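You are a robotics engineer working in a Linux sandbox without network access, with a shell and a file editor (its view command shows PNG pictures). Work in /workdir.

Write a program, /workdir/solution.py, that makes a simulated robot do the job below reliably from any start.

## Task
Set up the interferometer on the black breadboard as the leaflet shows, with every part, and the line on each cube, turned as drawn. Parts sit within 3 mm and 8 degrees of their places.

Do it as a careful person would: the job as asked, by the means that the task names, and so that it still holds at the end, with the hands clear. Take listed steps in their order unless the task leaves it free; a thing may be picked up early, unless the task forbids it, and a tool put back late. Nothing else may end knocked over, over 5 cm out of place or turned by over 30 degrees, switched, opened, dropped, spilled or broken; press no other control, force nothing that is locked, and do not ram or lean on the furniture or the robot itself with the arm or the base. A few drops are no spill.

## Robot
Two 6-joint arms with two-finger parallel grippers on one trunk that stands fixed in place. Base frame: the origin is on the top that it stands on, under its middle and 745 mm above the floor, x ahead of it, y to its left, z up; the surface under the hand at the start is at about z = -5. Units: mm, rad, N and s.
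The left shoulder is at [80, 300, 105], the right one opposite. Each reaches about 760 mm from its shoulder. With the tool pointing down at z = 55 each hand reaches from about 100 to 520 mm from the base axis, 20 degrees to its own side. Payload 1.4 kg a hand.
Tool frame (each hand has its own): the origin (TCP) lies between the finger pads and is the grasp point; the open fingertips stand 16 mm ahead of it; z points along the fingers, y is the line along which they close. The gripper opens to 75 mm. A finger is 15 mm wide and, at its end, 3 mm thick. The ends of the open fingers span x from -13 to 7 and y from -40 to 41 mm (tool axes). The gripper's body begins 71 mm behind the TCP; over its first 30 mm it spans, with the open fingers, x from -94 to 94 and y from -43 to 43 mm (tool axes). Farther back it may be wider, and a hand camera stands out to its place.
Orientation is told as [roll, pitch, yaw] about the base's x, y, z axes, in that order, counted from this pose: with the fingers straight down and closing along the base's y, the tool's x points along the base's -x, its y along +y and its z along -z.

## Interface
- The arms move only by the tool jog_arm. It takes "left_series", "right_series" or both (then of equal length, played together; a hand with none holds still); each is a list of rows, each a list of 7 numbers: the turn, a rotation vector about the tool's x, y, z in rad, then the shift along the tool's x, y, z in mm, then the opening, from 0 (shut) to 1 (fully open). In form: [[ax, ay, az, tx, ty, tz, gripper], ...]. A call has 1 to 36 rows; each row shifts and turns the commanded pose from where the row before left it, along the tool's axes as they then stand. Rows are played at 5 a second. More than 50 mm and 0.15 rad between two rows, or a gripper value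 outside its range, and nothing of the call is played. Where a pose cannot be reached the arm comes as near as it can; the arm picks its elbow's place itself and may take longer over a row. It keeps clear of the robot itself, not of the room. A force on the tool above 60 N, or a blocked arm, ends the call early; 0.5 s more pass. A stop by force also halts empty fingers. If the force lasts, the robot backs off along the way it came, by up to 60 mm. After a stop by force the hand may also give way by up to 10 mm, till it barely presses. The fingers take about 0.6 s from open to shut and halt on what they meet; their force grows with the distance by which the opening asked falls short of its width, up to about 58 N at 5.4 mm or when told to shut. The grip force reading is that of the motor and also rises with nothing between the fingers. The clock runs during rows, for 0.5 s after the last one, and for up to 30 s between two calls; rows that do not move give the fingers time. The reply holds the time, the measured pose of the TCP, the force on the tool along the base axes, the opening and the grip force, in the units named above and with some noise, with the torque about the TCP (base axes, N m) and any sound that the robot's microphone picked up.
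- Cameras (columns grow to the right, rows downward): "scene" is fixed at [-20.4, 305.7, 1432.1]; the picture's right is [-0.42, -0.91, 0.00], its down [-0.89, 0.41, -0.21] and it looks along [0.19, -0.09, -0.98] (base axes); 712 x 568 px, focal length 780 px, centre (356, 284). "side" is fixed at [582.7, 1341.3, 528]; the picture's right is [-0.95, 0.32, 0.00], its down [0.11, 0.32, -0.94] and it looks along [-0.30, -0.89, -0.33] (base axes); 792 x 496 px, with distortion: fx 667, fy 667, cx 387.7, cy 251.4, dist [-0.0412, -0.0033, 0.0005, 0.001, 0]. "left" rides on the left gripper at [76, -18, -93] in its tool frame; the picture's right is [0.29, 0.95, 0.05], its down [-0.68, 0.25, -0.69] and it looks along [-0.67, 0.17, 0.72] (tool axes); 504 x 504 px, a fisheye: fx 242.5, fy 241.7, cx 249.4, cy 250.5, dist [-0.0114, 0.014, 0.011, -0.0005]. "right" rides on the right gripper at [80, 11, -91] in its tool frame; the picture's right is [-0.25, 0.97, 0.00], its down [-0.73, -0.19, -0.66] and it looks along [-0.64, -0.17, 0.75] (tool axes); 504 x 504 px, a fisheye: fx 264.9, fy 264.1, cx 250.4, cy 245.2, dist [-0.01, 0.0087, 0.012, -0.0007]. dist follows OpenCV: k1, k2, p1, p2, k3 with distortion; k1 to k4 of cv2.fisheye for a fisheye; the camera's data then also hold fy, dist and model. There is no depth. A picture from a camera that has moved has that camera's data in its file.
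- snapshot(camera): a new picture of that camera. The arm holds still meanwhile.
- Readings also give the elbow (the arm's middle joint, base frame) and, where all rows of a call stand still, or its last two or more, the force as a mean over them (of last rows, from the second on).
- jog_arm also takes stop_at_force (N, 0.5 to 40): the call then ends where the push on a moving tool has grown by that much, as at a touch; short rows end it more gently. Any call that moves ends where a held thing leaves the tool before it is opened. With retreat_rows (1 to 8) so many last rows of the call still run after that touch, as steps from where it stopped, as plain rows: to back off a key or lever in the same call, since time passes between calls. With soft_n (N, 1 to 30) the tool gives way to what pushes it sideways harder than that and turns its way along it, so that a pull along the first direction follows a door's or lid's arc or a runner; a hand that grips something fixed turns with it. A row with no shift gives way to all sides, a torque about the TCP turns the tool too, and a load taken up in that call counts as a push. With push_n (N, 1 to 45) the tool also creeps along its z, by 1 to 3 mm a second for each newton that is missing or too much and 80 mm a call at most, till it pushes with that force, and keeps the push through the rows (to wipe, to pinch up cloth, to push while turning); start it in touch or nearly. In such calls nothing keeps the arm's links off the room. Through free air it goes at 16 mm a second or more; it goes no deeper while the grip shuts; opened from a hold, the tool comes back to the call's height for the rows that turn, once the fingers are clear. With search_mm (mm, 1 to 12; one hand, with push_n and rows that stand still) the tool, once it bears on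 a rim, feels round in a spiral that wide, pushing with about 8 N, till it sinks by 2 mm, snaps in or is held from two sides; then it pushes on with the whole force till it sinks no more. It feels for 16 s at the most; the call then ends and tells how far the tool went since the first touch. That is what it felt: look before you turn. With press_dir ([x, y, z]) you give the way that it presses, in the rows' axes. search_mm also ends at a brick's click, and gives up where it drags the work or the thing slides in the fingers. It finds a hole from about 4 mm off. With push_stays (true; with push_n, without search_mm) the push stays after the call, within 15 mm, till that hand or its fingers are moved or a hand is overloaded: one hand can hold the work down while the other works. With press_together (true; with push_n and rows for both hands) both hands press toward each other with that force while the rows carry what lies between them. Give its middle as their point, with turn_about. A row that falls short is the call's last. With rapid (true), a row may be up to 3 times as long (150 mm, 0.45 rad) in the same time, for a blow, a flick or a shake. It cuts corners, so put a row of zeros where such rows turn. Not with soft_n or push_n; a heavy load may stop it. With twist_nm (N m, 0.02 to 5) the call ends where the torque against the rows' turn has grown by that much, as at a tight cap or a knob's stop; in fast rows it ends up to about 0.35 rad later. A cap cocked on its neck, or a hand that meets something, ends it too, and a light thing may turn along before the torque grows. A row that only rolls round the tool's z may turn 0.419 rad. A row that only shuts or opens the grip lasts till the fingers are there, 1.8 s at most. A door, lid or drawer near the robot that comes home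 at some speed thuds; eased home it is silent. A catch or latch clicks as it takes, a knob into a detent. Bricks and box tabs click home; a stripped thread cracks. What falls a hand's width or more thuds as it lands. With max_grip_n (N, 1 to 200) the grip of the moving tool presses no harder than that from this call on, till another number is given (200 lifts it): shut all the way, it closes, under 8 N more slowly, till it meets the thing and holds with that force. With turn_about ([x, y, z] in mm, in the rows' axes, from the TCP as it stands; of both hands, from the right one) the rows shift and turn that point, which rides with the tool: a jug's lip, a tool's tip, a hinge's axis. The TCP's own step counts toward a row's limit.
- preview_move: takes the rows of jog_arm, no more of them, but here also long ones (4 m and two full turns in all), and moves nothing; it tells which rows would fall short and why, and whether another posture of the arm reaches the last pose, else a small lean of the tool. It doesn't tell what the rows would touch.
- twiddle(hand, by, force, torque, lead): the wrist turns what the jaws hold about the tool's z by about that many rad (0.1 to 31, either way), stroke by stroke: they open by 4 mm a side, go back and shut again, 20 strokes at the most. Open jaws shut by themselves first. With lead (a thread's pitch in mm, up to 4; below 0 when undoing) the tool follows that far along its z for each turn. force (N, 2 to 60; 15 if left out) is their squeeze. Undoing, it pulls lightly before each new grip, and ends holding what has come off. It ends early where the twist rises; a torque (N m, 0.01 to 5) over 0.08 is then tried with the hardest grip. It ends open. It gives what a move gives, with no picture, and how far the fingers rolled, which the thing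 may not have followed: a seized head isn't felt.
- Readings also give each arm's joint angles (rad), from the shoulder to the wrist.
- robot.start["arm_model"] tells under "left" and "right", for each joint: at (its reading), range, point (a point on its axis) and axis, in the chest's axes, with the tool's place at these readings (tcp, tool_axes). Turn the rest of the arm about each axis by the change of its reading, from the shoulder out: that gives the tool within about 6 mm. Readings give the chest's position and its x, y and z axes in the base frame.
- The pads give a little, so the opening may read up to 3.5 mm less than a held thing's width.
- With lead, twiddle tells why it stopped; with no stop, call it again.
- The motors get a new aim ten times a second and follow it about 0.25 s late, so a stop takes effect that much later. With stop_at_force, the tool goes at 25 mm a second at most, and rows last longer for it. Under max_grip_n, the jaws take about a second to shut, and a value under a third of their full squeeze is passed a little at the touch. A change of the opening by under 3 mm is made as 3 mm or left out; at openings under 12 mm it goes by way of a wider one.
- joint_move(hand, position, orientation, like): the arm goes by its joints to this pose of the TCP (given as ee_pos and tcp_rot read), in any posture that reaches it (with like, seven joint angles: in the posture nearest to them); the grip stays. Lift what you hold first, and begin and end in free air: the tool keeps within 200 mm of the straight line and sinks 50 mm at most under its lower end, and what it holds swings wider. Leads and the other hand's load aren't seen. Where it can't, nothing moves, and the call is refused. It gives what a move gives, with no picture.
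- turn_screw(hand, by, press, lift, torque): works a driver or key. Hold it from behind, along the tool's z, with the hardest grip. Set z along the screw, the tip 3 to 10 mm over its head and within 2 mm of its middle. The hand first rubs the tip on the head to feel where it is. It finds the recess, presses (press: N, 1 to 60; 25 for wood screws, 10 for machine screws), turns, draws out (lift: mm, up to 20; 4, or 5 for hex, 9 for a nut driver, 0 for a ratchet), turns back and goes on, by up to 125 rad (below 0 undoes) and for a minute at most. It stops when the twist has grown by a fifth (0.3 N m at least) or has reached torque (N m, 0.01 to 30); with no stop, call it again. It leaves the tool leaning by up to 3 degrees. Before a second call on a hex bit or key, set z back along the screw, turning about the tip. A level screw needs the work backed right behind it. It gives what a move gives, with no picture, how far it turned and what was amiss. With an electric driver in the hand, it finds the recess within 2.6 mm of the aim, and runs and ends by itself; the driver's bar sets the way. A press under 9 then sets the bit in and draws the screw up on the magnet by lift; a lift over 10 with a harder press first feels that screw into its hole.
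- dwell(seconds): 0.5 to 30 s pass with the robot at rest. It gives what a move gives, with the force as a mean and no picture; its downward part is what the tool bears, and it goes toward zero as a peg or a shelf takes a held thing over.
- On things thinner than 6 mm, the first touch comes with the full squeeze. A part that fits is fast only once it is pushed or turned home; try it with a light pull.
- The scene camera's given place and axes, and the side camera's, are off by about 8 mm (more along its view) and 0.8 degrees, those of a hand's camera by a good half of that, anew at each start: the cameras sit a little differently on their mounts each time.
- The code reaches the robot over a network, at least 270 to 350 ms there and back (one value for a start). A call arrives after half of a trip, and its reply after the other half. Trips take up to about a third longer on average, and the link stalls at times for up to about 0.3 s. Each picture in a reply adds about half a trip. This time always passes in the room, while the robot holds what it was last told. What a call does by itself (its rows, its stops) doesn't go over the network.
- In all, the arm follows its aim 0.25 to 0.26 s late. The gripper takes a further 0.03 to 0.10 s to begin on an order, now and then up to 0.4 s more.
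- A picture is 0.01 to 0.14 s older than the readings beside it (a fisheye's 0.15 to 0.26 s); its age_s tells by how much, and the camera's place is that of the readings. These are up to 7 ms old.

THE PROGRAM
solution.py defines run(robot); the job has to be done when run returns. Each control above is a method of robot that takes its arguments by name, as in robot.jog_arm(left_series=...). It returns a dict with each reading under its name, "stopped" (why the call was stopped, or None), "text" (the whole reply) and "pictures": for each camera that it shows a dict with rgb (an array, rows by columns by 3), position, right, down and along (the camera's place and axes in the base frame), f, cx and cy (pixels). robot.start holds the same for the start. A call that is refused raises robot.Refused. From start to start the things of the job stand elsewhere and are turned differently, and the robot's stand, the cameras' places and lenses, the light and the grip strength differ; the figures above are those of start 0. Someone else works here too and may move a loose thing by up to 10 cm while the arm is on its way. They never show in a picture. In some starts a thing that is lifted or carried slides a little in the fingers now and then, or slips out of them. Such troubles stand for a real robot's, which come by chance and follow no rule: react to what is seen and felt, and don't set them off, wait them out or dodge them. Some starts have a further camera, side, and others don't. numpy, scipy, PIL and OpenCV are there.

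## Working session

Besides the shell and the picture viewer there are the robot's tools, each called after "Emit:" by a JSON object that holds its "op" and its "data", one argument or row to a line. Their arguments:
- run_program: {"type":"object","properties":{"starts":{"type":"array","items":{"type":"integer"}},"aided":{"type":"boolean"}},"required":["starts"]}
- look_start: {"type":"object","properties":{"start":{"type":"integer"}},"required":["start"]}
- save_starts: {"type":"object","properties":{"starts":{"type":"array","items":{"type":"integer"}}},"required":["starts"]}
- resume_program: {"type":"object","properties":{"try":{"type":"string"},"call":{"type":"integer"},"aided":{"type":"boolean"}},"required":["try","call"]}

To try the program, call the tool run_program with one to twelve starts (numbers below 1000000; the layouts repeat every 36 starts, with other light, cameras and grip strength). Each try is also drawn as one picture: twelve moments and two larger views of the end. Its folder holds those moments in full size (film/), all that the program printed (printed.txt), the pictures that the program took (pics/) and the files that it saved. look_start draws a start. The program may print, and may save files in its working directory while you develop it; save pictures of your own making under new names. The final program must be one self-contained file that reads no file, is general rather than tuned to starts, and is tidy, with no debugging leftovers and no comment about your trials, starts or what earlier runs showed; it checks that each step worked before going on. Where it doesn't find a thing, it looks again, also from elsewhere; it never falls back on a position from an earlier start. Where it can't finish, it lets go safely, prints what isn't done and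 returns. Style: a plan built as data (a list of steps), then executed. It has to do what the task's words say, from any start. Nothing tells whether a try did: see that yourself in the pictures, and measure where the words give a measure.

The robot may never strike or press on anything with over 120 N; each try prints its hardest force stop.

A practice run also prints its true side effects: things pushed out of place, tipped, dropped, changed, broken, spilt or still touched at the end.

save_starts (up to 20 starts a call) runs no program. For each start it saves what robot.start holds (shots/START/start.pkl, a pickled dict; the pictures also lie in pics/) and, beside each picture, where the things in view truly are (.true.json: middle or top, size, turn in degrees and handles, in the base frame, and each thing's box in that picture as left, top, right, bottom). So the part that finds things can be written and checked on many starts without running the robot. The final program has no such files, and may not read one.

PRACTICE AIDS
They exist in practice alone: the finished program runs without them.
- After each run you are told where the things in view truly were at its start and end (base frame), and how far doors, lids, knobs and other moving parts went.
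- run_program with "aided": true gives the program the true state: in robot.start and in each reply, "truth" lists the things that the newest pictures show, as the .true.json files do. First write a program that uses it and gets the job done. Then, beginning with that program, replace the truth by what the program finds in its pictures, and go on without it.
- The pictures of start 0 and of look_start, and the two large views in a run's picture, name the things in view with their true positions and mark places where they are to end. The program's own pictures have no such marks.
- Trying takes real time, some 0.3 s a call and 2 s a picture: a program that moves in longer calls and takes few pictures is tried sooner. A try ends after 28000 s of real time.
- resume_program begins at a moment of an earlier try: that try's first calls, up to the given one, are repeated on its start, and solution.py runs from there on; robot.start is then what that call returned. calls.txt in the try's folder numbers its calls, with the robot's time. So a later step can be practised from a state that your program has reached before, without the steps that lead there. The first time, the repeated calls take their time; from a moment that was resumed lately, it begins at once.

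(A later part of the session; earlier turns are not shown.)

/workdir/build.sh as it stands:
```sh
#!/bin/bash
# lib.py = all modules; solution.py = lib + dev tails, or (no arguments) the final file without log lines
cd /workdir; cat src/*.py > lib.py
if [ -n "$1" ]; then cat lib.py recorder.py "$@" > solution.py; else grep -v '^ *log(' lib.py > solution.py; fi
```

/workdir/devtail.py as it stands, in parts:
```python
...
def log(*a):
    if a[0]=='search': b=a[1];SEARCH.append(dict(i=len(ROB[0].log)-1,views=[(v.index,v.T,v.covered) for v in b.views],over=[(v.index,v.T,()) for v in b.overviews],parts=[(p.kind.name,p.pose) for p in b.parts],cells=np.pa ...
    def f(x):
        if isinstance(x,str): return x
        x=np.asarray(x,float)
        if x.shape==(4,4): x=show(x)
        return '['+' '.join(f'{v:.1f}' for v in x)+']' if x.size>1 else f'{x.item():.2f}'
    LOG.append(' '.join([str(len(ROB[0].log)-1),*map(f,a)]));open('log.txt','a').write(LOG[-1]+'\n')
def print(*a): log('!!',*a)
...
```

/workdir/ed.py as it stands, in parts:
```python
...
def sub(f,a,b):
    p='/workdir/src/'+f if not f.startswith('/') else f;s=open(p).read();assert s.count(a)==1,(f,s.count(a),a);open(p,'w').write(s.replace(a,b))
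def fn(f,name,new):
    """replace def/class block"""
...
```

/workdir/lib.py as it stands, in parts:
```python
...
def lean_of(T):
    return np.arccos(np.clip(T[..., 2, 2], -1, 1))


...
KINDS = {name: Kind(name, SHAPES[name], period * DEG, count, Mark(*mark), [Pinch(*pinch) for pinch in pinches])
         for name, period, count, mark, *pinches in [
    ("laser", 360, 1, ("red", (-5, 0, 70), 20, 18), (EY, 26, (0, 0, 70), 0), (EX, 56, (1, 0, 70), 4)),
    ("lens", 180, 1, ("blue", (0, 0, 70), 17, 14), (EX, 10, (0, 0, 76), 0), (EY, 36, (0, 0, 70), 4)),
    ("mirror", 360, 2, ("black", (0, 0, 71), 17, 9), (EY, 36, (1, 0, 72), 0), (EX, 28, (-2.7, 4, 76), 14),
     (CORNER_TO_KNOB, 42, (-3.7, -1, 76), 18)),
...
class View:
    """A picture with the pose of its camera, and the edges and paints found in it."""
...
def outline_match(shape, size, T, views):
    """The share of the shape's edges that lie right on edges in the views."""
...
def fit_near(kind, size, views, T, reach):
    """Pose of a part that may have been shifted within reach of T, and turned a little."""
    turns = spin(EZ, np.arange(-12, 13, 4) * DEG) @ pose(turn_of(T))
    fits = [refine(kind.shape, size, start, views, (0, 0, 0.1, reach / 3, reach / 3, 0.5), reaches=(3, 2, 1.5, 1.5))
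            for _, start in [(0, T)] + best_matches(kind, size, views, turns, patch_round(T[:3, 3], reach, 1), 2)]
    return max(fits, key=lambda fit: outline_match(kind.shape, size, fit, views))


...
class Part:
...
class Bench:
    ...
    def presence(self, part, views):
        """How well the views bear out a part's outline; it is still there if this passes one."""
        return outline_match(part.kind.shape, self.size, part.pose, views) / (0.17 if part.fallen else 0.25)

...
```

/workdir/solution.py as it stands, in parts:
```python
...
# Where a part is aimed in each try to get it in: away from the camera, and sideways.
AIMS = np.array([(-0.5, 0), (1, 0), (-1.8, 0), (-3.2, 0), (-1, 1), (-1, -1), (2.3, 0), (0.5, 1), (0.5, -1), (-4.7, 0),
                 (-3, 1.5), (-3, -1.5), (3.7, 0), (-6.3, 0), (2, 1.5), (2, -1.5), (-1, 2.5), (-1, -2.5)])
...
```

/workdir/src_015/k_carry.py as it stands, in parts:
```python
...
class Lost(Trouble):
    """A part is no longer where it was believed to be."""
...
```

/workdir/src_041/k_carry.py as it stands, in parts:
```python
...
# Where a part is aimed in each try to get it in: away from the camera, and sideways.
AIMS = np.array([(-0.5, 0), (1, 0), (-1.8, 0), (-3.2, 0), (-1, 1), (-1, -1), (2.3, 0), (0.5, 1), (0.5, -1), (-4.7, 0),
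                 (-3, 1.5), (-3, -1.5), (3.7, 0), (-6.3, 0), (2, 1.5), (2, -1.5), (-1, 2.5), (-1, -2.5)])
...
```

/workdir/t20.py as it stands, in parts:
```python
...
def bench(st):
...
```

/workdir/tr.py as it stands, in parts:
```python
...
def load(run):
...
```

```bash
cd /workdir && cat src/h_arm.py; ls runs; df -h /workdir | tail -1
```

```text
# ---------------------------------------------------------------- arms

class Trouble(Exception):
    """Something didn't go as planned."""


class NoWay(Trouble):
    """A move was given up before it began."""


class Lost(Trouble):
    """A part is no longer where it was believed to be."""


def effort(poses):
    """For each step along a series of poses, the share of one row's limit that it takes."""
    steps = nudge_of(inv(poses[:-1]) @ poses[1:])
    return np.maximum(norm(steps[:, :3], axis=1) / 0.145, norm(steps[:, 3:], axis=1) / 48)


def between(knots, at):
    """Linear interpolation between the rows of knots, at fractional row numbers."""
    return np.stack([np.interp(at, np.arange(len(knots)), column) for column in np.transpose(knots)], -1)


def eased(knots, pace=0.85):
    """A path through joint angles that starts and ends gently."""
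    fine = between(knots, np.linspace(0, len(knots) - 1, 12 * len(knots) - 11))
    spent = np.r_[0, np.cumsum(effort(forward(fine)) + 1e-9)]
    count = int(spent[-1] / pace) + 3
    speed = np.minimum(np.minimum(np.arange(count), np.arange(count)[::-1]) + 1, 3)
    return between(fine, np.interp(np.cumsum(speed) / speed.sum() * spent[-1], spent, np.arange(len(fine))))


class Arm:
    """One arm: moves it along joint paths, allowing for friction, and takes its pictures."""

    def __init__(self, robot, hand):
        self.robot, self.hand = robot, hand
        self.side = 1 if hand == "left" else -1
        self.foot, self.other_arm = shift(60, 300 * self.side, 105), (60, -270 * self.side)
        mount = inv(self.read_pose(robot.start)) @ camera_pose(robot.start["pictures"][hand])
        self.model = ArmModel(self.foot[:3, 3], mount)
        self.rest = np.array([95 * self.side, -14, -10, 72, 0, 0]) * DEG
        self.command = self.motors = self.read_motors(robot.start)
        self.slack, self.lead = np.zeros(6), np.zeros(6)
        self.asked_opening = self.opening = robot.start[hand + "_opening"]
        self.load = np.zeros((0, 3))
        self.first_view = self.view(robot.start["pictures"][hand])

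    def read_pose(self, reply):
        turn = Rotation.from_euler("xyz", reply[self.hand + "_tcp_rot"]).as_rotvec()
        return pose(turn, reply[self.hand + "_ee_pos"]) @ POINT_DOWN

    def read_motors(self, reply):
        """The motor angles that best suit both the joint readings and the pose reading."""
        j = reply[self.hand + "_joint angles"]
        q = np.array([-self.side * j[0], j[1], j[3] - np.pi / 2, j[4],
                      self.side * (j[5] - np.pi / 2), -self.side * j[6]])
        trials = forward(q + 0.04 * DEG * np.vstack([np.zeros(6), np.eye(6)]))
        gaps = nudge_of(inv(self.read_pose(reply)) @ self.foot @ trials) / np.repeat([0.06 * DEG, 0.3], 3)
        J = gaps[1:] - gaps[0]
        return q - 0.04 * DEG * np.linalg.solve(J @ J.T + np.eye(6), J @ gaps[0])

    @property
    def angles(self):
        return self.motors + self.slack

    @property
    def tool(self):
        return self.model.tool(self.angles)

    def rows(self, commands):
        """The series that takes the commanded pose through these joint angles, at the asked opening."""
        poses = forward(np.array([self.command, *commands]))
        grip = float(np.clip(self.asked_opening / FULL_OPENING, 0, 1))
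        return {self.hand + "_series": [[*map(float, step), grip] for step in nudge_of(inv(poses[:-1]) @ poses[1:])]}

    def play(self, commands, **options):
        """Command these joint angles, one to a row; returns why the call ended early, if it did."""
        reply = self.robot.jog_arm(**self.rows(commands), **options)
        motors = self.read_motors(reply)
        self.slack = np.clip(self.slack - (motors - self.motors), -PLAY, PLAY)
        self.motors, self.opening = motors, reply[self.hand + "_opening"]
        ended = reply["stopped"] or ("out of reach" if "out of reach" in reply["text"] else None)
        self.command = motors if ended else commands[-1]
        return ended

    def can_follow(self, path):
        """Whether the robot finds this path clear of itself."""
        rows = self.rows(path[::-(len(path) // 36 + 1)][::-1])
        return "would fall short" not in self.robot.preview_move(**rows)["text"]

    def follow(self, path):
        """Go through these joint angles, with the command leading each moving joint by its friction."""
        steps = np.diff([self.angles, *path], axis=0)
        limit = (DRAG + PLAY) * (np.abs(steps).sum(0) > LEAST_TURN)
        commands, self.lead = [self.command], self.command - self.angles
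        for q, step in zip(path, steps):
            self.lead = np.clip(self.lead + 2 * limit * step / LEAST_TURN, -limit, limit)
            pieces = int(1.05 * effort(forward(np.array([commands[-1], q + self.lead])))[0]) + 1
            commands += list(np.linspace(commands[-1], q + self.lead, pieces + 1)[1:])
        commands = np.array(commands[1:] + commands[-1:])
        for chunk in np.array_split(commands, -(-len(commands) // 36)):
            ended = self.play(chunk)
            if ended:
                raise Trouble(f"the {self.hand} arm was stopped: {ended}")

    def trim(self, share):
        """In free air, what remains between command and reading is an offset to allow for."""
        self.command = self.command + share * (self.angles + self.lead - self.command)

    def glide(self, T, stride=5):
        """Move the tool straight to T, by so many mm a row."""
        self.follow(self.straight(self.tool, T, stride))

    def straight(self, start, end, stride):
        way = nudge_of(inv(start) @ end)
        count = int(max(norm(way[3:]), 150 * norm(way[:3])) / stride) + 1
        path = self.model.angles(start @ nudge(np.outer(np.arange(1, count + 1) / count, way)))
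        if joint_room(path).min() < min(joint_room(self.angles), 0) - 0.03:
            raise NoWay(f"the {self.hand} arm can't go straight there")
        return path

    def bringing(self, point, target):
        """The tool pose that brings a point of the tool to the target without turning the wrist sideways."""
        now, then = apply(inv(self.model.base), [apply(self.tool, point), target])
        swing = spin(EZ, np.arctan2(then[1], then[0]) - np.arctan2(now[1], now[0]))
        T = self.model.base @ swing @ inv(self.model.base) @ self.tool
        return pose(at=target - apply(T, point)) @ T

    def come_down(self, point, target, within):
        """Lower a point of the tool to the target, again and again until it arrives near enough or is blocked."""
        heights = [0]
        for attempt in range(9):
            T = self.bringing(point, target)
            above = shift(z=9) @ T
            self.follow([*self.straight(self.tool, above, 5), *self.straight(above, T, 2)])
            gap = apply(self.tool, point) - target
            heights.append(gap[2])
            if min(heights[-2:]) > 6:
                return
            self.trim(0.7 if attempt < 2 else 0.45)
            if norm(gap / (within, within, 2.8)) < 1 + 0.1 * attempt:
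                return

    def relax(self):
        """Stop pressing on whatever the tool touches."""
        self.play(np.linspace(self.command, self.motors, 4)[1:])

    def set_opening(self, opening, **options):
        self.asked_opening = min(opening, FULL_OPENING)
        self.play([self.command] * 3, **options)

    def risk(self, room, q, points=None):
        """The price of nearness to the room and the other arm; points in the tool frame stand for the hand."""
        if points is None:
            points = np.vstack([hand_points(max(self.opening, self.asked_opening), self.model.mount), self.load])
        points = np.concatenate([apply(self.model.tool(q), points), apply(self.model.base, forearm_points(q))], -2)
        return room.risk(points) + 12 * ramp(norm(points[..., :2] - self.other_arm, axis=-1).min(-1), 85, 50)

    def raised(self, q, height):
        """Joint angles with the tool higher up, leaning outward no more than that takes."""
        T = self.model.tool(q)
        across = apply(spin(EZ, q[0]), EY)
        ways = self.model.angles(shift(z=height) @ about(T[:3, 3], spin(across, -np.arange(0, 50, 4) * DEG)) @ T)
        fit = joint_room(ways) > min(0.04, joint_room(q) - 1e-3)
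        if fit.any():
            return ways[fit.argmax()]
        return q - np.eye(6)[1] * height / max(norm((T - self.foot)[:2, 3]), 300)

    def lifted(self, T, height):
        """A tool pose higher up: straight above, unless that is out of reach."""
        above = shift(z=height) @ T
        if joint_room(self.model.angles(above)) > -0.02:
            return above
        return self.model.tool(self.raised(self.model.angles(T), height))

    def rise(self, height):
        self.follow(eased(np.array([self.raised(self.angles, h) for h in np.linspace(0, height, 4)]), 0.2))

    def way_price(self, room, knots):
        """The price of a path for its length and its risks. It may lead out of a tight spot, but into none."""
        steps = effort(self.model.tool(knots))
        path = between(knots, np.concatenate([i + spaced(0, 1, 0.4 / (n + 0.1)) for i, n in enumerate(steps)]))
        tools = self.model.tool(path)
        low = apply(tools, np.vstack([16 * EZ, self.load]))[1:, :, 2].min(1) < room.table + PART_HEIGHT + 10
        risk = self.risk(room, path) + Room.BLOCKED * (joint_room(path) < 0)
        risk[np.logical_and.accumulate(risk >= Room.BLOCKED)] /= 20
        return ((1 + 3 * risk[1:]) @ effort(tools) + 0.15 * low @ norm(np.diff(tools[:, :2, 3], axis=0), axis=1)
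                + Room.BLOCKED * (risk.max() >= Room.BLOCKED))

    def ways(self, goal):
        """Families of paths to these joint angles, from the direct to the roundabout."""
        rises, falls = ([self.raised(q, height) for height in (0, 30, 60, 100, 140, 190)] for q in (self.angles, goal))
        for swing, bend in ((0.5, 0.5), (0.4, 1), (0.6, 0), (0, 1), (1, 0)):
            share = np.array([swing] + [bend] * 5)
            yield [rises[:up + 1] + [rises[up] + share * (falls[down] - rises[up])] + falls[down::-1]
                   for up, down in itertools.product(range(6), repeat=2)]
        for postures in self.viewpoints[:120, 1:].reshape(3, -1, 5):
            yield [rises[:4] + [np.r_[self.angles[0], q], np.r_[goal[0], q]] + falls[3::-1] for q in postures]

    def travel(self, room, goal, onward=()):
        """Go to the joint angles by the least risky way over the obstacles, if it can go onward from there."""
        for ways in self.ways(goal):
            prices = [self.way_price(room, np.array(knots)) for knots in ways]
            path = eased(np.array(ways[np.argmin(prices)]))
            if min(prices) < Room.BLOCKED and self.can_follow([*path, *onward]):
                self.follow(path)
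                self.trim(0.5)
                return
        raise NoWay(f"the {self.hand} arm has no clear way")

    @cached_property
    def viewpoints(self):
        """Many joint angles that hold the hand above the parts, looking down or ahead."""
        swing, radius, height, turn, lean, aside = np.random.default_rng(0).uniform(
            (-2.3, 80, 25, -1.7, -0.9, -0.5), (2.3, 560, 130, 1.7, 0.2, 0.5), (14000, 6)).T
        q = backward(spin(EZ, swing) @ shift(radius, 0, PART_HEIGHT + height - self.foot[2, 3])
                     @ spin(EY, lean) @ spin(EX, aside) @ spin(EZ, turn) @ POINT_DOWN)
        return q[(joint_room(q) > 0.05) & (self.side * q[:, 0] > -1.4)]

    def would_see(self, q, points):
        """For each of these joint angles: which points the camera would show, and where it would be."""
        cameras = np.float32(self.model.tool(q) @ self.model.mount)
        eyes = cameras[:, None, :3, 3]
        pixels = self.first_view.lens.project((np.float32(points) - eyes) @ cameras[:, :3, :3])
        return sample(cv2.erode(self.first_view.valid, np.ones((49, 49))), pixels) > 0.9, eyes

    def view(self, picture, holding=False):
        """The picture with the hand masked out, unless it is of a part between the fingers."""
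        hulls = [] if holding else hand_hulls(self.opening)
        return View(picture, self.tool @ self.model.mount, [apply(inv(self.model.mount), hull) for hull in hulls])

    def look(self, holding=False):
        return self.view(self.robot.snapshot(camera=self.hand)["pictures"][self.hand], holding)


003_start4
004_start0
005_start20
005_start24
006_start20
007_start20
008_start0
008_start8
009_start0
009_start14
009_start2
009_start27
009_start3
009_start30
009_start32
009_start4
009_start5
009_start6
009_start7
009_start8
010_start0
010_start14
010_start3
010_start32
010_start6
010_start8
011_start0
012_start0
012_start32
013_start0
013_start32
014_start0
015_start0
016_start0
016_start21
016_start3
016_start7
017_start2
017_start21
017_start4
017_start5
017_start6
017_start9
018_start2
018_start21
018_start4
018_start6
019_start10
019_start11
019_start4
019_start6
020_start22
020_start30
020_start35
020_start7
021_start12
021_start22
021_start30
021_start8
022_start47
022_start50
022_start51
022_start63
023_start36
023_start38
023_start39
023_start68
024_start40
024_start41
024_start42
024_start45
025_start46
025_start49
025_start52
025_start53
026_start49
026_start52
026_start54
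026_start55
027_start52
028_start52
029_start56
029_start57
029_start59
029_start88
030_start52
031_start52
032_start16
032_start60
032_start61
032_start62
033_start64
033_start65
033_start67
033_start69
034_start102
034_start124
034_start70
034_start80
035_start144
035_start183
035_start221
035_start261
036_start304
036_start344
036_start382
036_start426
037_start476
037_start517
037_start572
037_start603
039_start572
040_start144
040_start344
041_start722
041_start760
041_start798
041_start835
042_start874
042_start911
042_start948
042_start986
043_start1023
043_start1061
043_start1098
043_start1135
/dev/vda        252G   20G   62G  25% /
```

```bash
cd /workdir && cat tr.py; ls runs/*/dump.pkl | tr '\n' ' '; echo; ls runs/*/log.pkl | tr '\n' ' '; echo; cat t85.py; echo ----; cat t84.py
```

```text
from dev import *
def load(run):
    L=pickle.load(open(f'runs/{run}/log.pkl','rb'));D=pickle.load(open(f'runs/{run}/dump.pkl','rb'))
    class R: start=L[0][2]
    arms={h:Arm(R,h) for h in D['errors']}
    tools={h:[] for h in arms}
    for h,a in arms.items(): a.model.set_errors(D['errors'][h])
    for n,k,r in L:
        for h,a in arms.items():
            if n=='jog_arm' and h+'_series' in k:
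                m=a.read_motors(r);a.slack=np.clip(a.slack-(m-a.motors),-PLAY,PLAY);a.motors=m
            tools[h].append(a.tool)
    return L,D,arms,tools
def carries(run):
    lines=[l.split() for l in open(f'runs/{run}/log.txt')]
    out=[]
    for l in lines:
        if len(l)>1 and l[1]=='==':
            j=[i for i,w in enumerate(l) if w in('left','right')][0];cur=(' '.join(l[2:j]),l[j],float(l[j+3]))
        if len(l)>1 and l[1]=='closed': out.append((int(l[0]),*cur))
    return out
def mid(kind,size): s=KINDS[kind].shape;return size*(s.low+s.high)/2
def to_mine(L,D):
    """rigid motion from the true frame to mine"""
    A,B=[],[]
    for d in D['dump']:
        if d['f']!='fit_near' or d['kind'] in('mirror',): continue
        p=apply(d['fit'],mid(d['kind'],D['size']))
        c=[np.array(t['centre']) for t in L[d['views'][0][0]][2].get('truth',[]) if NAME.get(t['name'])==d['kind']]
        if c:
            c=min(c,key=lambda c:norm(c-p))
            if norm(c-p)<15: A.append(c);B.append(p)
    A,B=np.array(A),np.array(B)
    from scipy.optimize import least_squares as ls
    r=ls(lambda x:(apply(nudge(x*[.01,.01,.01,1,1,1]),A)-B).ravel(),np.zeros(6),loss='cauchy')
    return nudge(r.x*[.01,.01,.01,1,1,1]),np.median(np.abs(r.fun.reshape(-1,3)),0)
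runs/016_start0/dump.pkl runs/016_start21/dump.pkl runs/016_start3/dump.pkl runs/016_start7/dump.pkl runs/017_start2/dump.pkl runs/017_start4/dump.pkl runs/017_start5/dump.pkl runs/017_start6/dump.pkl runs/017_start9/dump.pkl runs/018_start2/dump.pkl runs/018_start21/dump.pkl runs/018_start4/dump.pkl runs/018_start6/dump.pkl runs/019_start10/dump.pkl runs/019_start11/dump.pkl runs/019_start4/dump.pkl runs/019_start6/dump.pkl runs/020_start22/dump.pkl runs/020_start30/dump.pkl runs/020_start35/dump.pkl runs/020_start7/dump.pkl runs/021_start12/dump.pkl runs/021_start22/dump.pkl runs/021_start30/dump.pkl runs/021_start8/dump.pkl runs/022_start47/dump.pkl runs/022_start50/dump.pkl runs/022_start51/dump.pkl runs/022_start63/dump.pkl runs/023_start36/dump.pkl runs/023_start38/dump.pkl runs/023_start39/dump.pkl runs/023_start68/dump.pkl runs/024_start40/dump.pkl runs/024_start41/dump.pkl runs/024_start42/dump.pkl runs/024_start45/dump.pkl runs/025_start46/dump.pkl runs/025_start49/dump.pkl runs/025_start52/dump.pkl runs/025_start53/dump.pkl runs/026_start49/dump.pkl runs/026_start52/dump.pkl runs/026_start54/dump.pkl runs/026_start55/dump.pkl runs/029_start56/dump.pkl runs/029_start57/dump.pkl runs/029_start59/dump.pkl runs/029_start88/dump.pkl runs/032_start16/dump.pkl runs/032_start60/dump.pkl runs/032_start61/dump.pkl runs/032_start62/dump.pkl runs/033_start64/dump.pkl runs/033_start65/dump.pkl runs/033_start67/dump.pkl runs/033_start69/dump.pkl runs/034_start102/dump.pkl runs/034_start124/dump.pkl runs/034_start70/dump.pkl runs/034_start80/dump.pkl runs/039_start572/dump.pkl runs/040_start144/dump.pkl runs/040_start344/dump.pkl 
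runs/004_start0/log.pkl runs/005_start20/log.pkl runs/005_start24/log.pkl runs/006_start20/log.pkl runs/007_start20/log.pkl runs/008_start0/log.pkl runs/008_start8/log.pkl runs/009_start0/log.pkl runs/009_start14/log.pkl runs/009_start2/log.pkl runs/009_start27/log.pkl runs/009_start3/log.pkl runs/009_start30/log.pkl runs/009_start32/log.pkl runs/009_start4/log.pkl runs/009_start5/log.pkl runs/009_start6/log.pkl runs/009_start7/log.pkl runs/009_start8/log.pkl runs/010_start0/log.pkl runs/010_start14/log.pkl runs/010_start3/log.pkl runs/010_start32/log.pkl runs/010_start6/log.pkl runs/010_start8/log.pkl runs/011_start0/log.pkl runs/015_start0/log.pkl runs/016_start0/log.pkl runs/016_start21/log.pkl runs/016_start3/log.pkl runs/016_start7/log.pkl runs/017_start2/log.pkl runs/017_start4/log.pkl runs/017_start5/log.pkl runs/017_start6/log.pkl runs/017_start9/log.pkl runs/018_start2/log.pkl runs/018_start21/log.pkl runs/018_start4/log.pkl runs/018_start6/log.pkl runs/019_start10/log.pkl runs/019_start11/log.pkl runs/019_start4/log.pkl runs/019_start6/log.pkl runs/020_start22/log.pkl runs/020_start30/log.pkl runs/020_start35/log.pkl runs/020_start7/log.pkl runs/021_start12/log.pkl runs/021_start22/log.pkl runs/021_start30/log.pkl runs/021_start8/log.pkl runs/022_start47/log.pkl runs/022_start50/log.pkl runs/022_start51/log.pkl runs/022_start63/log.pkl runs/023_start36/log.pkl runs/023_start38/log.pkl runs/023_start39/log.pkl runs/023_start68/log.pkl runs/024_start40/log.pkl runs/024_start41/log.pkl runs/024_start42/log.pkl runs/024_start45/log.pkl runs/025_start46/log.pkl runs/025_start49/log.pkl runs/025_start52/log.pkl runs/025_start53/log.pkl runs/026_start49/log.pkl runs/026_start52/log.pkl runs/026_start54/log.pkl runs/026_start55/log.pkl runs/029_start56/log.pkl runs/029_start57/log.pkl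 runs/029_start59/log.pkl runs/029_start88/log.pkl runs/032_start16/log.pkl runs/032_start60/log.pkl runs/032_start61/log.pkl runs/032_start62/log.pkl runs/033_start64/log.pkl runs/033_start65/log.pkl runs/033_start67/log.pkl runs/033_start69/log.pkl runs/034_start102/log.pkl runs/034_start124/log.pkl runs/034_start70/log.pkl runs/034_start80/log.pkl runs/039_start572/log.pkl runs/040_start144/log.pkl runs/040_start344/log.pkl 
from tr import *
import glob,os
rows=[]
for f in sorted(glob.glob('runs/0[234]*/dump.pkl')):
    run=f.split('/')[1]
    if not os.path.exists(f'runs/{run}/log.txt'): continue
    D=pickle.load(open(f,'rb'));L=open(f'runs/{run}/log.txt').read().splitlines()
    before={int(l.split()[0]):('left' if ' left ' in L[k-1] else 'right') for k,l in enumerate(L) if ' look ' in l and '==' in L[k-1]}
    for d in D['dump']:
        if d['f']=='fit_near' and d['i'] in before and lean_of(d['fit'])<.2:
            h=before[d['i']];m=ArmModel([60,300 if h=='left' else -300,105],np.eye(4));m.set_errors(D['errors'][h])
            q=m.angles(d['tools'][h]);off=(d['fit']-d['args'][0])[:3,3]
            rows.append((run,d['i'],d['kind'],h,q,apply(spin(EZ,-q[0]),off),m.zeros))
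pickle.dump(rows,open('b/looks.pkl','wb'))
rows.sort(key=lambda r:-norm(r[5]))
print(len(rows),np.percentile([norm(r[5]) for r in rows],[50,75,90,95]))
for r in rows[:32]: print(r[0],r[1],r[2][:6],r[3][0],np.round(r[4]/DEG),np.round(r[5][:2],1),np.round(r[6]/DEG,1))
----
from tr import *
ims=[]
for run,idx in (('022_start51',(341,365,423,447)),('034_start70',(363,402,578))):
    L=pickle.load(open(f'runs/{run}/log.pkl','rb'));D=pickle.load(open(f'runs/{run}/dump.pkl','rb'))
    print(run,{h:np.round(e[:11]/np.r_[DEG,DEG,1,1,1,[DEG]*6],1) for h,e in D['errors'].items()})
    for d in D['dump']:
        if d['i'] in idx and d['f']=='fit_near':
            j,T,cov=d['views'][0];p=list(L[j][2]['pictures'].values())[0];v=View(p,T,cov)
            k=KINDS[d['kind']];s=d['size'];T0=d['args'][0]
            out=[]
            for dz in range(-10,11,2):
                F=fit_near(k,s,[v],shift(z=dz)@T0,12)
                out.append((outline_match(k.shape,s,F,[v])/.25,F))
            m,F=max(out,key=lambda e:e[0])
            print(d['i'],d['kind'],list(L[j][2]['pictures']),'old %.2f'%(outline_match(k.shape,s,d['fit'],[v])/.25),np.round((d['fit']-T0)[:3,3],1),'best %.2f'%m,np.round((F-T0)[:3,3],1),round(wrap(yaw_of(F)-yaw_of(T0))/DEG,1),'at',np.round(T0[:3,3]),np.round([e[0] for e in out],1))
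            ims+=[overlay(v,k.shape,s,X,260,110,str(d['i'])) for X in (d['fit'],F)]
    del L
cam.sheet(ims,4)
```

```bash
cd /workdir && cat > t89.py <<'E'
from tr import *
import glob,os,sys,time
part=int(sys.argv[1])
rows=[]
for n,f in enumerate(sorted(glob.glob('runs/0[234]*/dump.pkl'))):
    if n%2!=part: continue
    run=f.split('/')[1]
    try: L=pickle.load(open(f'runs/{run}/log.pkl','rb'));D=pickle.load(open(f,'rb'))
    except Exception as e: print(run,e);continue
    for d in D['dump']:
        if d['f']!='fit_near' or len(d['views'])!=1 or d['args'][1]!=6: continue
        j,T,cov=d['views'][0];p=list(L[j][2]['pictures'].values())[0];v=View(p,T,cov)
        k=KINDS[d['kind']];s=d['size'];T0=d['args'][0];ref=.17 if lean_of(T0)>.3 else .25
        t=time.process_time()
        fits=[fit_near(k,s,[v],T0,r) for r in (6,18)]
        rows.append((run,d['i'],d['kind'],lean_of(T0)>.3,[outline_match(k.shape,s,F,[v])/ref for F in fits],[(F-T0)[:3,3] for F in fits],time.process_time()-t))
    del L
    pickle.dump(rows,open(f'b/wide{part}.pkl','wb'))
E
(OMP_NUM_THREADS=1 timeout 560 python3 t89.py 0 & OMP_NUM_THREADS=1 timeout 560 python3 t89.py 1; wait)
cat > t90.py <<'E'
import pickle,numpy as np
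R=pickle.load(open('b/wide0.pkl','rb'))+pickle.load(open('b/wide1.pkl','rb'))
print(len(R),len({r[0] for r in R}),np.mean([r[-1] for r in R]))
for r in sorted(R,key=lambda r:r[4][0]):
    if r[4][0]<1.3 or np.linalg.norm(r[5][0]-r[5][1])>1.5: print(r[0],r[1],r[2],'F' if r[3] else '',np.round(r[4],2),np.round(r[5][0],1),np.round(r[5][1],1))
E
python3 t90.py
```

```text
698 47 0.16873090644555874
029_start57 454 cube  [0.03 0.06] [ 1.  -5.3  0. ] [12.4 -4.  -0. ]
022_start63 555 cube  [0.06 0.06] [-1.5 -5.4  0. ] [-17.4  -3.8  -0. ]
022_start50 351 cube  [0.09 0.1 ] [-4.3 -1.8 -0. ] [-7.1 -2.2 -0. ]
023_start38 425 plate holder F [0.12 0.29] [-5.8 -2.5 -0. ] [ 5.7 15.9 -0. ]
020_start22 164 platform  [0.3  0.28] [ 0.8 -5.6 -0. ] [  1.4 -15.7  -0. ]
034_start70 363 mirror  [0.58 1.78] [-3.4 -1.1 -0.4] [-15.3   1.1   0.1]
022_start51 423 mirror  [0.65 2.14] [4.7 6.5 0.1] [14.8  0.9  0. ]
022_start51 341 screen  [0.8  2.13] [ 6.7 -0.2  0. ] [11.4 -0.9 -0.7]
034_start70 578 cube  [0.91 2.58] [-7.8  4.3 -0.1] [-10.3   4.7   0.3]
020_start22 509 platform F [0.95 1.97] [-1.8 -4.  -0. ] [-6.4 10.3  0.1]
020_start22 320 platform F [1.  1.3] [6.8 4.6 0. ] [11.2  7.9 -0. ]
022_start51 365 screen  [1.05 2.33] [ 6.  -0.1  0.1] [10.  -0.1 -0.7]
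034_start70 402 mirror  [1.07 2.14] [-6.5  2.3  0.2] [-12.4   1.9   0.7]
020_start22 628 platform F [1.12 1.28] [2.7 6.1 0. ] [4.4 7.7 0.2]
024_start45 346 platform  [1.16 2.34] [6.7 1.9 0.1] [ 7.8 -0.2  1.1]
024_start41 466 laser  [1.21 1.21] [ 0.1  0.3 -0.2] [ 0.2  0.3 -0.3]
020_start22 830 platform F [1.23 1.24] [-2.6  0.1 -0.1] [-2.8 -0.1  0. ]
020_start22 382 platform F [1.23 1.13] [ 3.1 -2.1 -0. ] [-5.   7.8 -0. ]
020_start35 311 trap  [1.24 1.22] [-0.3 -0.2  0.1] [-0.3 -0.2  0.1]
020_start22 659 platform F [1.39 1.45] [3.4 3.  0.2] [6.1 5.7 0.4]
020_start22 540 platform F [1.43 1.49] [-3.5  4.1  0. ] [ 6.1 -9.6 -0. ]
021_start12 451 plate  [1.47 1.47] [0.9 0.2 0. ] [-0.6 -4.1  0.1]
020_start22 418 platform F [1.48 2.42] [-2.3 -5.6  0. ] [17.4 -9.   0. ]
032_start62 226 trap  [1.52 1.52] [-0.4  0.2  0.2] [-1.6  1.7  0.2]
023_start68 698 plate  [1.63 1.8 ] [ 3.9  0.4 -0.1] [-0.6  1.4  0.1]
026_start52 508 plate  [1.68 2.08] [-1.  -0.5 -0.1] [-2.5  1.6  0. ]
039_start572 749 plate  [1.83 1.89] [-4.   3.6 -0.3] [-2.1  3.3 -0.3]
025_start49 1688 platform F [1.9  1.83] [-4.3 -0.   0.2] [-3.5 -7.6  0. ]
023_start68 737 plate  [2.   1.97] [ 2.4  0.8 -0.1] [17.3 -1.6  0.1]
025_start49 1964 platform F [2.29 1.9 ] [-0.1  3.4  0.5] [-0.6  0.3 -0.6]
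025_start49 1947 platform F [2.49 2.38] [3.7 2.8 0. ] [15.4  2.7 -0. ]
```

```bash
cd /workdir && cat > /tmp/e.py <<'E'
from ed import *
fn('k_carry.py','locate','''
    def locate(self, view, reach):
        """Measure the part where it is believed to be, or farther off if it is seen much better there."""
        fits = [Part(self.kind, fit_near(self.kind, self.size, [view], self.part.pose, n * reach)) for n in (1, 3)]
        seen = np.array([self.bench.presence(fit, [view]) for fit in fits]) / (1, 1.4)
        log("look", seen, inv(self.part.pose) @ fits[seen.argmax()].pose)
        if seen.max() < 1:
            raise Lost(f"the {self.name} isn't where it was expected")
        self.part.pose = fits[seen.argmax()].pose
''')
E
PYTHONPATH=. python3 /tmp/e.py && ./build.sh devtail.py && python3 -c "import solution" && cat brief.sh
```

```text
#!/bin/bash
for d in "$@"; do echo "--- $d"; grep -E '==|MISS|!!|cpu|Error|Trouble|NoWay' runs/$d/log.txt | awk '{ if ($2=="MISS") {m++} else { if (m) printf " MISSx" m; m=0; if ($2=="==") {sub(/\[.*/,""); n=split($0,w," "); printf " | %s %s%s %s %s/%d", w[1], w[3], (n>8?"-h":""), substr(w[n-4],1,1), w[n-3], w[n-1]} else printf "\n%s\n", substr($0,1,150)} }' | grep -v '^$' | uniq -c | sed 's/^ *1 //'; done
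```

Emit:
{"op": "run_program", "data": {
  "starts": [1023,261,70,51]
}}

```text
start 1023: the program ran to its end; ended at 1715 s after 826 calls; force stops 0; side effects: none; picture: runs/044_start1023/film.png
truly, at the start (base frame, mm): diode laser middle [464.0, -62.0, 32.0], turned 135.0 degrees; expander lens middle [250.0, -473.0, 34.0], turned -36.0 degrees; cube platform middle [251.0, 324.0, 22.0], turned 173.0 degrees; cube platform middle [466.0, 310.0, 22.0], turned 133.0 degrees; steering mirror middle [114.0, -3.0, 34.0], turned 36.0 degrees; steering mirror middle [501.0, -131.0, 34.0], turned 153.0 degrees; phase plate holder middle [80.0, 120.0, 21.0], turned 102.0 degrees; fringe screen middle [326.0, 191.0, 41.0], turned -62.0 degrees; beam trap middle [490.0, 31.0, 32.0], turned 126.0 degrees; beam splitter cube middle [513.0, -302.0, 3.0], turned -91.0 degrees; beam splitter cube middle [328.0, -384.0, 3.0], turned 149.0 degrees; phase plate middle [482.0, -377.0, 18.0], turned 53.0 degrees; post stand middle [337.0, -304.0, 15.0], turned -75.0 degrees; post stand middle [326.0, 191.0, 5.0], turned -94.0 degrees; phase plate stand middle [482.0, -377.0, -1.0], turned -125.0 degrees; objective cell middle [380.0, -511.0, 0.0], turned -86.0 degrees
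truly, at the end (base frame, mm): diode laser middle [247.0, 101.0, 49.0], turned -95.0 degrees; expander lens middle [243.0, 42.0, 50.0], turned 177.0 degrees; cube platform middle [240.0, -19.0, 38.0], turned 87.0 degrees; cube platform middle [318.0, -146.0, 38.0], turned 176.0 degrees; steering mirror middle [327.0, -23.0, 50.0], turned -48.0 degrees; steering mirror middle [231.0, -142.0, 50.0], turned 131.0 degrees; phase plate holder middle [322.0, -85.0, 37.0], turned 178.0 degrees; fringe screen middle [315.0, -206.0, 53.0], turned 179.0 degrees; beam trap middle [378.0, -149.0, 48.0], turned -94.0 degrees; beam splitter cube middle [240.0, -19.0, 75.0], turned -93.0 degrees; beam splitter cube middle [318.0, -146.0, 75.0], turned -94.0 degrees; phase plate middle [322.0, -85.0, 78.0], turned -2.0 degrees; lamp puck middle [149.0, -554.0, 5.0], turned -146.0 degrees; cage rod middle [243.0, -637.0, 61.0], turned -106.0 degrees; cage rod middle [287.0, -650.0, 61.0], turned -106.0 degrees; target cell middle [258.0, -532.0, 0.0], turned -137.0 degrees
826 !! All parts are seated as drawn. 826 cpu 201.62 MB 672.56

start 261: the program ran to its end; ended at 1096 s after 521 calls; force stops 0; side effects: none; picture: runs/044_start261/film.png
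truly, at the start (base frame, mm): diode laser middle [398.0, 211.0, 31.0], turned -102.0 degrees; expander lens middle [418.0, 6.0, 33.0], turned 62.0 degrees; cube platform middle [347.0, -139.0, 21.0], turned -72.0 degrees; cube platform middle [591.0, -215.0, 21.0], turned 68.0 degrees; steering mirror middle [144.0, 16.0, 33.0], turned 32.0 degrees; steering mirror middle [371.0, 377.0, 33.0], turned -25.0 degrees; phase plate holder middle [177.0, 201.0, 20.0], turned 1.0 degrees; fringe screen middle [288.0, 294.0, 39.0], turned -136.0 degrees; beam trap middle [114.0, -108.0, 31.0], turned -94.0 degrees; beam splitter cube middle [382.0, -357.0, 3.0], turned 107.0 degrees; beam splitter cube middle [461.0, -103.0, 3.0], turned 123.0 degrees; phase plate middle [313.0, -291.0, 18.0], turned 99.0 degrees; phase plate stand middle [313.0, -291.0, -1.0], turned -81.0 degrees; post stand middle [288.0, 294.0, 5.0], turned -83.0 degrees; post stand middle [329.0, -206.0, 5.0], turned -86.0 degrees; target cell middle [343.0, -408.0, 0.0], turned -84.0 degrees
truly, at the end (base frame, mm): diode laser middle [221.0, 178.0, 47.0], turned -86.0 degrees; expander lens middle [225.0, 121.0, 48.0], turned -176.0 degrees; cube platform middle [229.0, 62.0, 37.0], turned -85.0 degrees; cube platform middle [319.0, -50.0, 37.0], turned 94.0 degrees; steering mirror middle [313.0, 69.0, 48.0], turned -41.0 degrees; steering mirror middle [235.0, -57.0, 48.0], turned 138.0 degrees; phase plate holder middle [315.0, 9.0, 36.0], turned 3.0 degrees; fringe screen middle [323.0, -109.0, 51.0], turned -176.0 degrees; beam trap middle [376.0, -46.0, 47.0], turned -86.0 degrees; beam splitter cube middle [319.0, -50.0, 73.0], turned 95.0 degrees; beam splitter cube middle [229.0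, 61.0, 73.0], turned 95.0 degrees; phase plate middle [316.0, 9.0, 76.0], turned -177.0 degrees; cage rod middle [294.0, -537.0, 60.0], turned -97.0 degrees; lamp puck middle [241.0, -427.0, 5.0], turned -99.0 degrees; cage rod middle [339.0, -543.0, 60.0], turned -97.0 degrees; cage rod middle [384.0, -549.0, 60.0], turned -97.0 degrees
521 !! All parts are seated as drawn. 521 cpu 127.59 MB 720.55

start 70: the program ran to its end; ended at 1588 s after 764 calls; force stops 0; side effects: none; picture: runs/044_start70/film.png
truly, at the start (base frame, mm): diode laser middle [463.0, 173.0, 34.0], turned 161.0 degrees; expander lens middle [185.0, 91.0, 36.0], turned 148.0 degrees; cube platform middle [227.0, -214.0, 23.0], turned 147.0 degrees; cube platform middle [-2.0, -98.0, 23.0], turned -23.0 degrees; steering mirror middle [538.0, 158.0, 36.0], turned 162.0 degrees; steering mirror middle [455.0, 80.0, 36.0], turned 36.0 degrees; phase plate holder middle [399.0, 361.0, 22.0], turned -15.0 degrees; fringe screen middle [356.0, 449.0, 43.0], turned 77.0 degrees; beam trap middle [423.0, -241.0, 34.0], turned 23.0 degrees; beam splitter cube middle [505.0, -14.0, 4.0], turned -24.0 degrees; beam splitter cube middle [299.0, -187.0, 4.0], turned 180.0 degrees; phase plate middle [361.0, -239.0, 19.0], turned 96.0 degrees; phase plate stand middle [361.0, -239.0, -1.0], turned -84.0 degrees; objective cell middle [345.0, -360.0, 0.0], turned -115.0 degrees; cage rod middle [294.0, -450.0, 64.0], turned -84.0 degrees; target cell middle [259.0, -371.0, 0.0], turned -155.0 degrees
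truly, at the end (base frame, mm): diode laser middle [270.0, 304.0, 51.0], turned -96.0 degrees; expander lens middle [264.0, 242.0, 53.0], turned 174.0 degrees; cube platform middle [257.0, 179.0, 40.0], turned 83.0 degrees; cube platform middle [332.0, 44.0, 40.0], turned -5.0 degrees; steering mirror middle [347.0, 172.0, 53.0], turned -51.0 degrees; steering mirror middle [242.0, 51.0, 53.0], turned 129.0 degrees; phase plate holder middle [339.0, 107.0, 39.0], turned -6.0 degrees; fringe screen middle [326.0, -19.0, 56.0], turned -6.0 degrees; beam trap middle [394.0, 37.0, 51.0], turned -96.0 degrees; beam splitter cube middle [258.0, 179.0, 79.0], turned 83.0 degrees; beam splitter cube middle [333.0, 44.0, 79.0], turned -95.0 degrees; phase plate middle [339.0, 107.0, 82.0], turned -6.0 degrees; cage rod middle [150.0, -464.0, 64.0], turned -84.0 degrees; cage rod middle [198.0, -460.0, 64.0], turned -84.0 degrees; cage rod middle [246.0, -455.0, 64.0], turned -84.0 degrees; cage plate middle [127.0, -774.0, -3.0], turned -105.0 degrees
764 !! All parts are seated as drawn. 764 cpu 154.93 MB 715.18

start 51: the program ran to its end; ended at 1253 s after 596 calls; force stops 0; side effects: none; picture: runs/044_start51/film.png
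truly, at the start (base frame, mm): diode laser middle [464.0, -62.0, 32.0], turned 135.0 degrees; expander lens middle [250.0, -473.0, 34.0], turned -36.0 degrees; cube platform middle [251.0, 324.0, 22.0], turned 173.0 degrees; cube platform middle [466.0, 310.0, 22.0], turned 133.0 degrees; steering mirror middle [114.0, -3.0, 34.0], turned 36.0 degrees; steering mirror middle [501.0, -131.0, 34.0], turned 153.0 degrees; phase plate holder middle [80.0, 120.0, 21.0], turned 102.0 degrees; fringe screen middle [326.0, 191.0, 41.0], turned -62.0 degrees; beam trap middle [490.0, 31.0, 32.0], turned 126.0 degrees; beam splitter cube middle [513.0, -302.0, 3.0], turned -91.0 degrees; beam splitter cube middle [328.0, -384.0, 3.0], turned 149.0 degrees; phase plate middle [482.0, -377.0, 18.0], turned 53.0 degrees; post stand middle [337.0, -304.0, 15.0], turned -75.0 degrees; post stand middle [326.0, 191.0, 5.0], turned -94.0 degrees; phase plate stand middle [482.0, -377.0, -1.0], turned -125.0 degrees; objective cell middle [380.0, -511.0, 0.0], turned -86.0 degrees
truly, at the end (base frame, mm): diode laser middle [247.0, 101.0, 49.0], turned -91.0 degrees; expander lens middle [243.0, 42.0, 50.0], turned -3.0 degrees; cube platform middle [318.0, -145.0, 38.0], turned -2.0 degrees; cube platform middle [240.0, -19.0, 38.0], turned -3.0 degrees; steering mirror middle [327.0, -23.0, 50.0], turned -47.0 degrees; steering mirror middle [231.0, -143.0, 50.0], turned 133.0 degrees; phase plate holder middle [322.0, -85.0, 37.0], turned -3.0 degrees; fringe screen middle [315.0, -206.0, 53.0], turned 177.0 degrees; beam trap middle [378.0, -149.0, 48.0], turned -92.0 degrees; beam splitter cube middle [240.0, -20.0, 75.0], turned -93.0 degrees; beam splitter cube middle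 [318.0, -145.0, 75.0], turned -92.0 degrees; phase plate middle [322.0, -84.0, 78.0], turned -3.0 degrees; lamp puck middle [149.0, -554.0, 5.0], turned -146.0 degrees; cage rod middle [243.0, -637.0, 61.0], turned -106.0 degrees; cage rod middle [287.0, -650.0, 61.0], turned -106.0 degrees; target cell middle [258.0, -532.0, 0.0], turned -137.0 degrees
596 !! All parts are seated as drawn. 596 cpu 136.60 MB 747.47
```

```bash
cd /workdir && ./brief.sh 044_start1023 044_start261 044_start70 044_start51; for s in 1023 261 70 51; do echo $s; grep ' look ' runs/044_start$s/log.txt | tr -d '[]' | awk '$4>$3 || $3<1.2'; done
```

```text
--- 044_start1023
 | 166 platform l 1.81/-18
172 !! Setback: the platform isn't where it was expected.
 | 211 platform l 4.12/-18 MISSx5 | 276 platform l 17.82/-54 | 300 platform r 1.58/-6 | 325 plate-h l 5.53/-24 MISSx1 | 358 trap l 7.61/-30 | 386 trap r 1.34/-24 MISSx9 | 485 screen r 2.55/-42 MISSx9 | 595 lens r 1.18/0 MISSx1 | 629 laser r 3.22/-30 | 655 mirror r 2.12/-12 | 685 mirror r 4.87/-18 | 706 plate r 5.16/-24 MISSx2 | 737 cube r 11.37/-6 | 758 cube r 15.20/-24 MISSx2
826 !! All parts are seated as drawn.
826 cpu 201.62 MB 672.56
--- 044_start261
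 | 156 platform r 4.45/-18 | 184 plate-h l 3.14/-12 MISSx2 | 229 lens l 1.29/-24 MISSx2 | 267 platform r 6.52/-36 MISSx1 | 303 trap l 4.92/-24 | 325 screen l 2.01/-30 | 346 laser l 2.19/-12 | 367 mirror l 2.19/-24 | 391 mirror l 3.10/-18 | 417 plate r 4.52/-24 | 441 cube r 9.99/-6 | 459 cube r 12.37/-12
521 !! All parts are seated as drawn.
521 cpu 127.59 MB 720.55
--- 044_start70
 | 148 lens l 0.45/-18 | 170 mirror l 2.50/-12 | 194 platform l 2.66/-36 | 219 platform r 2.12/-36 MISSx8 | 335 plate-h l 4.28/-18 | 358 trap r 7.00/-30 | 383 trap l 1.43/-24 | 407 screen l 1.01/-36 MISSx2 | 453 laser l 2.35/-12
465 !! Setback: the laser has slipped out of the fingers.
 | 506 lens l 0.58/-18 | 527 laser l 15.07/-66 | 550 laser l 0.96/-6 MISSx2 | 591 mirror r 10.31/-60 | 615 mirror l 2.09/0 | 640 plate r 6.68/-36 MISSx1 | 671 cube r 8.78/-24 | 690 cube r 12.06/-24 | 708 cube l 5.48/-6
764 !! All parts are seated as drawn.
764 cpu 154.93 MB 715.18
--- 044_start51
 | 162 platform l 1.83/-18 | 183 platform l 2.88/-30 | 204 plate-h r 6.32/-24 | 231 trap l 7.58/-30 MISSx2 | 276 trap r 1.46/-12 | 304 screen r 2.10/-48 MISSx9 | 416 lens r 0.81/-12 | 436 laser r 3.23/-18 | 458 mirror r 2.11/-12 | 482 mirror r 3.68/-36 | 502 plate r 5.12/-24 | 525 cube r 6.02/0 | 544 cube r 13.75/-18
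596 !! All parts are seated as drawn.
596 cpu 136.60 MB 747.47
1023
169 look 0.0 0.0 0.0 0.0 12.2 5.8 0.0 0.0
488 look 0.9 1.4 0.0 0.0 -0.4 9.1 -6.6 -0.3
658 look 0.9 1.8 0.0 0.0 0.2 6.6 -11.7 0.2
261
272 look 1.2 1.6 0.0 0.0 1.6 5.5 -7.4 0.8
70
596 look 0.8 1.3 0.0 0.0 6.3 -1.0 15.4 0.3
693 look 0.9 1.9 0.0 0.0 0.0 11.4 -1.3 0.2
51
307 look 1.0 1.6 0.0 0.0 -0.2 9.5 -4.9 -0.9
461 look 0.6 1.5 0.0 0.0 0.8 7.8 -9.6 0.2
```

```bash
cd /workdir && cat > t91.py <<'E'
import glob,collections
H=collections.defaultdict(collections.Counter)
for f in sorted(glob.glob('runs/0[2-9]*/log.txt')):
    src=open(f.replace('log.txt','solution.py')).read()
    if '(-3.2, 0), (-1, 1), (-1, -1), (2.3, 0), (0.5, 1), (0.5, -1), (-4.7, 0)' not in src: continue
    n=None
    for l in open(f):
        w=l.split()
        if len(w)<2: continue
        if w[1]=='==': kind=w[2] if w[2] in('cube','plate') and w[3]!='holder' else 'post'
        if w[1]=='berth':
            if n is not None: H[kind]['fail%d'%n]+=1
            n=0 if float(w[3])>0 else None
        elif w[1]=='MISS' and n is not None: n+=1
        elif w[1]=='look' and n is not None: H[kind][n]+=1;n=None
        elif w[1]=='!!': n=None
for k,h in H.items(): print(k,sorted(h.items(),key=lambda e:str(e[0]).zfill(8)))
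E
python3 t91.py; sed -n '/^485/,/^595/p' runs/044_start1023/log.txt | cut -c1-150 | head -70
```

```text
post [(0, 128), (1, 16), (2, 28), (3, 7), (4, 3), (5, 4), (7, 2), (8, 1), (9, 5), (12, 2), (13, 1), ('fail18', 1)]
cube [(0, 37), (2, 1), ('fail18', 1)]
plate [(0, 12), (1, 3), (2, 1), (3, 1), (6, 1), (9, 1), ('fail18', 2)]
485 look [2.1 1.5] [0.0 0.0 -0.1 0.2 0.2 0.0]
485 == screen right 2.55 3.90 -42.00 71.62 [311.8 182.7 -0.1]
488 look [0.9 1.4] [0.0 0.0 -0.4 9.1 -6.6 -0.3]
489 down [-0.9 -0.3 -0.2 -2.2 5.3 7.4]
495 closed -0.80 [-0.2 0.4 0.1 -0.0 -0.7 -0.2]
497 held [1.1 5.5] [-0.1 0.0 0.9 -3.0 0.2 -2.5] [-1.2 0.1 3.8]
497 berth 0.00 33.12
500 held [5.0 4.9] [0.1 0.0 0.1 -0.0 -0.0 -0.0] [0.0 -0.0 0.0]
508 over [-0.2 -0.3 3.3] [0.1 -0.1 1.0]
509 lower 26.12 [10.0 4.4 35.4]
509 MISS
512 held [4.8 4.9] [0.2 0.0 0.2 0.4 -0.1 0.4] [0.0 -0.0 -0.5]
519 over [0.1 0.3 2.3] [-0.4 0.3 0.2]
520 lower 26.12 [7.7 4.1 34.6]
520 MISS
523 held [4.7 5.0] [0.1 0.0 0.4 0.1 -0.1 0.2] [0.0 0.0 -0.2]
530 over [0.3 -0.4 2.0] [-0.1 0.2 0.6]
531 lower 26.12 [8.3 4.1 34.9]
531 MISS
534 held [5.0 5.2] [0.1 0.0 0.4 0.1 -0.1 0.1] [0.0 0.1 -0.1]
540 over [-0.2 -0.3 2.2] [-0.4 0.2 0.0]
541 lower 26.12 [-0.6 0.4 33.0]
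541 MISS
544 held [5.0 5.2] [0.1 -0.0 0.4 -0.1 -0.1 -0.1] [0.0 0.2 0.1]
546 over [-0.3 0.3 2.5] [0.1 0.2 0.0]
547 lower 26.12 [8.6 2.6 34.6]
547 MISS
550 held [5.2 5.4] [0.1 0.0 -0.0 -0.7 -0.1 -0.7] [-0.0 -0.2 1.0]
554 over [0.0 0.4 2.6] [0.4 -0.9 0.1]
555 lower 26.12 [10.4 4.6 35.8]
555 MISS
558 held [6.0 6.1] [0.1 -0.0 0.1 0.1 -0.0 0.1] [-0.0 0.0 -0.1]
561 over [-0.1 0.4 3.0] [0.3 0.2 0.3]
562 lower 26.12 [10.5 3.4 31.8]
562 MISS
567 held [4.5 4.9] [-0.1 -0.0 0.2 1.0 -0.0 1.1] [0.0 0.2 -1.5]
572 over [-0.5 0.4 3.4] [-0.3 0.5 0.4]
573 lower 26.12 [9.8 3.6 34.0]
573 MISS
576 held [5.1 5.8] [0.1 0.0 -0.0 -1.0 -0.0 -1.1] [-0.0 -0.1 1.5]
578 over [-0.1 -0.5 3.4] [0.2 -0.2 -0.3]
579 lower 26.12 [11.6 6.2 34.7]
579 MISS
582 held [5.7 5.7] [0.0 -0.0 0.0 0.1 -0.0 0.1] [0.0 -0.0 -0.2]
588 over [0.1 0.3 2.2] [-0.2 -0.1 0.4]
589 lower 26.12 [1.2 -0.6 27.2]
590 lower 18.12 [-0.4 -0.3 20.0]
591 lower -3.00 [0.2 0.5 3.1]
595 look [1.9 1.3] [0.0 0.0 2.4 -0.1 -0.2 0.2]
```

```bash
cd /workdir && cat > /tmp/e.py <<'E'
from ed import *
sub('k_carry.py','''(-3.2, 0), (-1, 1), (-1, -1), (2.3, 0), (0.5, 1), (0.5, -1), (-4.7, 0),''','''(-3.2, 0), (-4.7, 0), (-1, 1), (-1, -1), (2.3, 0), (0.5, 1), (0.5, -1),''')
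E
PYTHONPATH=. python3 /tmp/e.py && ./build.sh && python3 -c "import solution" && diff final_041.py solution.py; cp solution.py final_045.py; cp -r src src_045; mv ends.txt ends_041.txt; (python3 -m pyflakes solution.py 2>&1 | head -3); awk 'length>121' solution.py | wc -l
```

```text
1884c1884
< AIMS = np.array([(-0.5, 0), (1, 0), (-1.8, 0), (-3.2, 0), (-1, 1), (-1, -1), (2.3, 0), (0.5, 1), (0.5, -1), (-4.7, 0),
---
> AIMS = np.array([(-0.5, 0), (1, 0), (-1.8, 0), (-3.2, 0), (-4.7, 0), (-1, 1), (-1, -1), (2.3, 0), (0.5, 1), (0.5, -1),
1914,1916c1914,1917
<         """Measure the part where it is believed to be."""
<         found = Part(self.kind, fit_near(self.kind, self.size, [view], self.part.pose, reach))
<         if self.bench.presence(found, [view]) < 1:
---
>         """Measure the part where it is believed to be, or farther off if it is seen much better there."""
>         fits = [Part(self.kind, fit_near(self.kind, self.size, [view], self.part.pose, n * reach)) for n in (1, 3)]
>         seen = np.array([self.bench.presence(fit, [view]) for fit in fits]) / (1, 1.4)
>         if seen.max() < 1:
1918c1919
<         self.part.pose = found.pose
---
>         self.part.pose = fits[seen.argmax()].pose
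python3.13: No module named pyflakes
0
```

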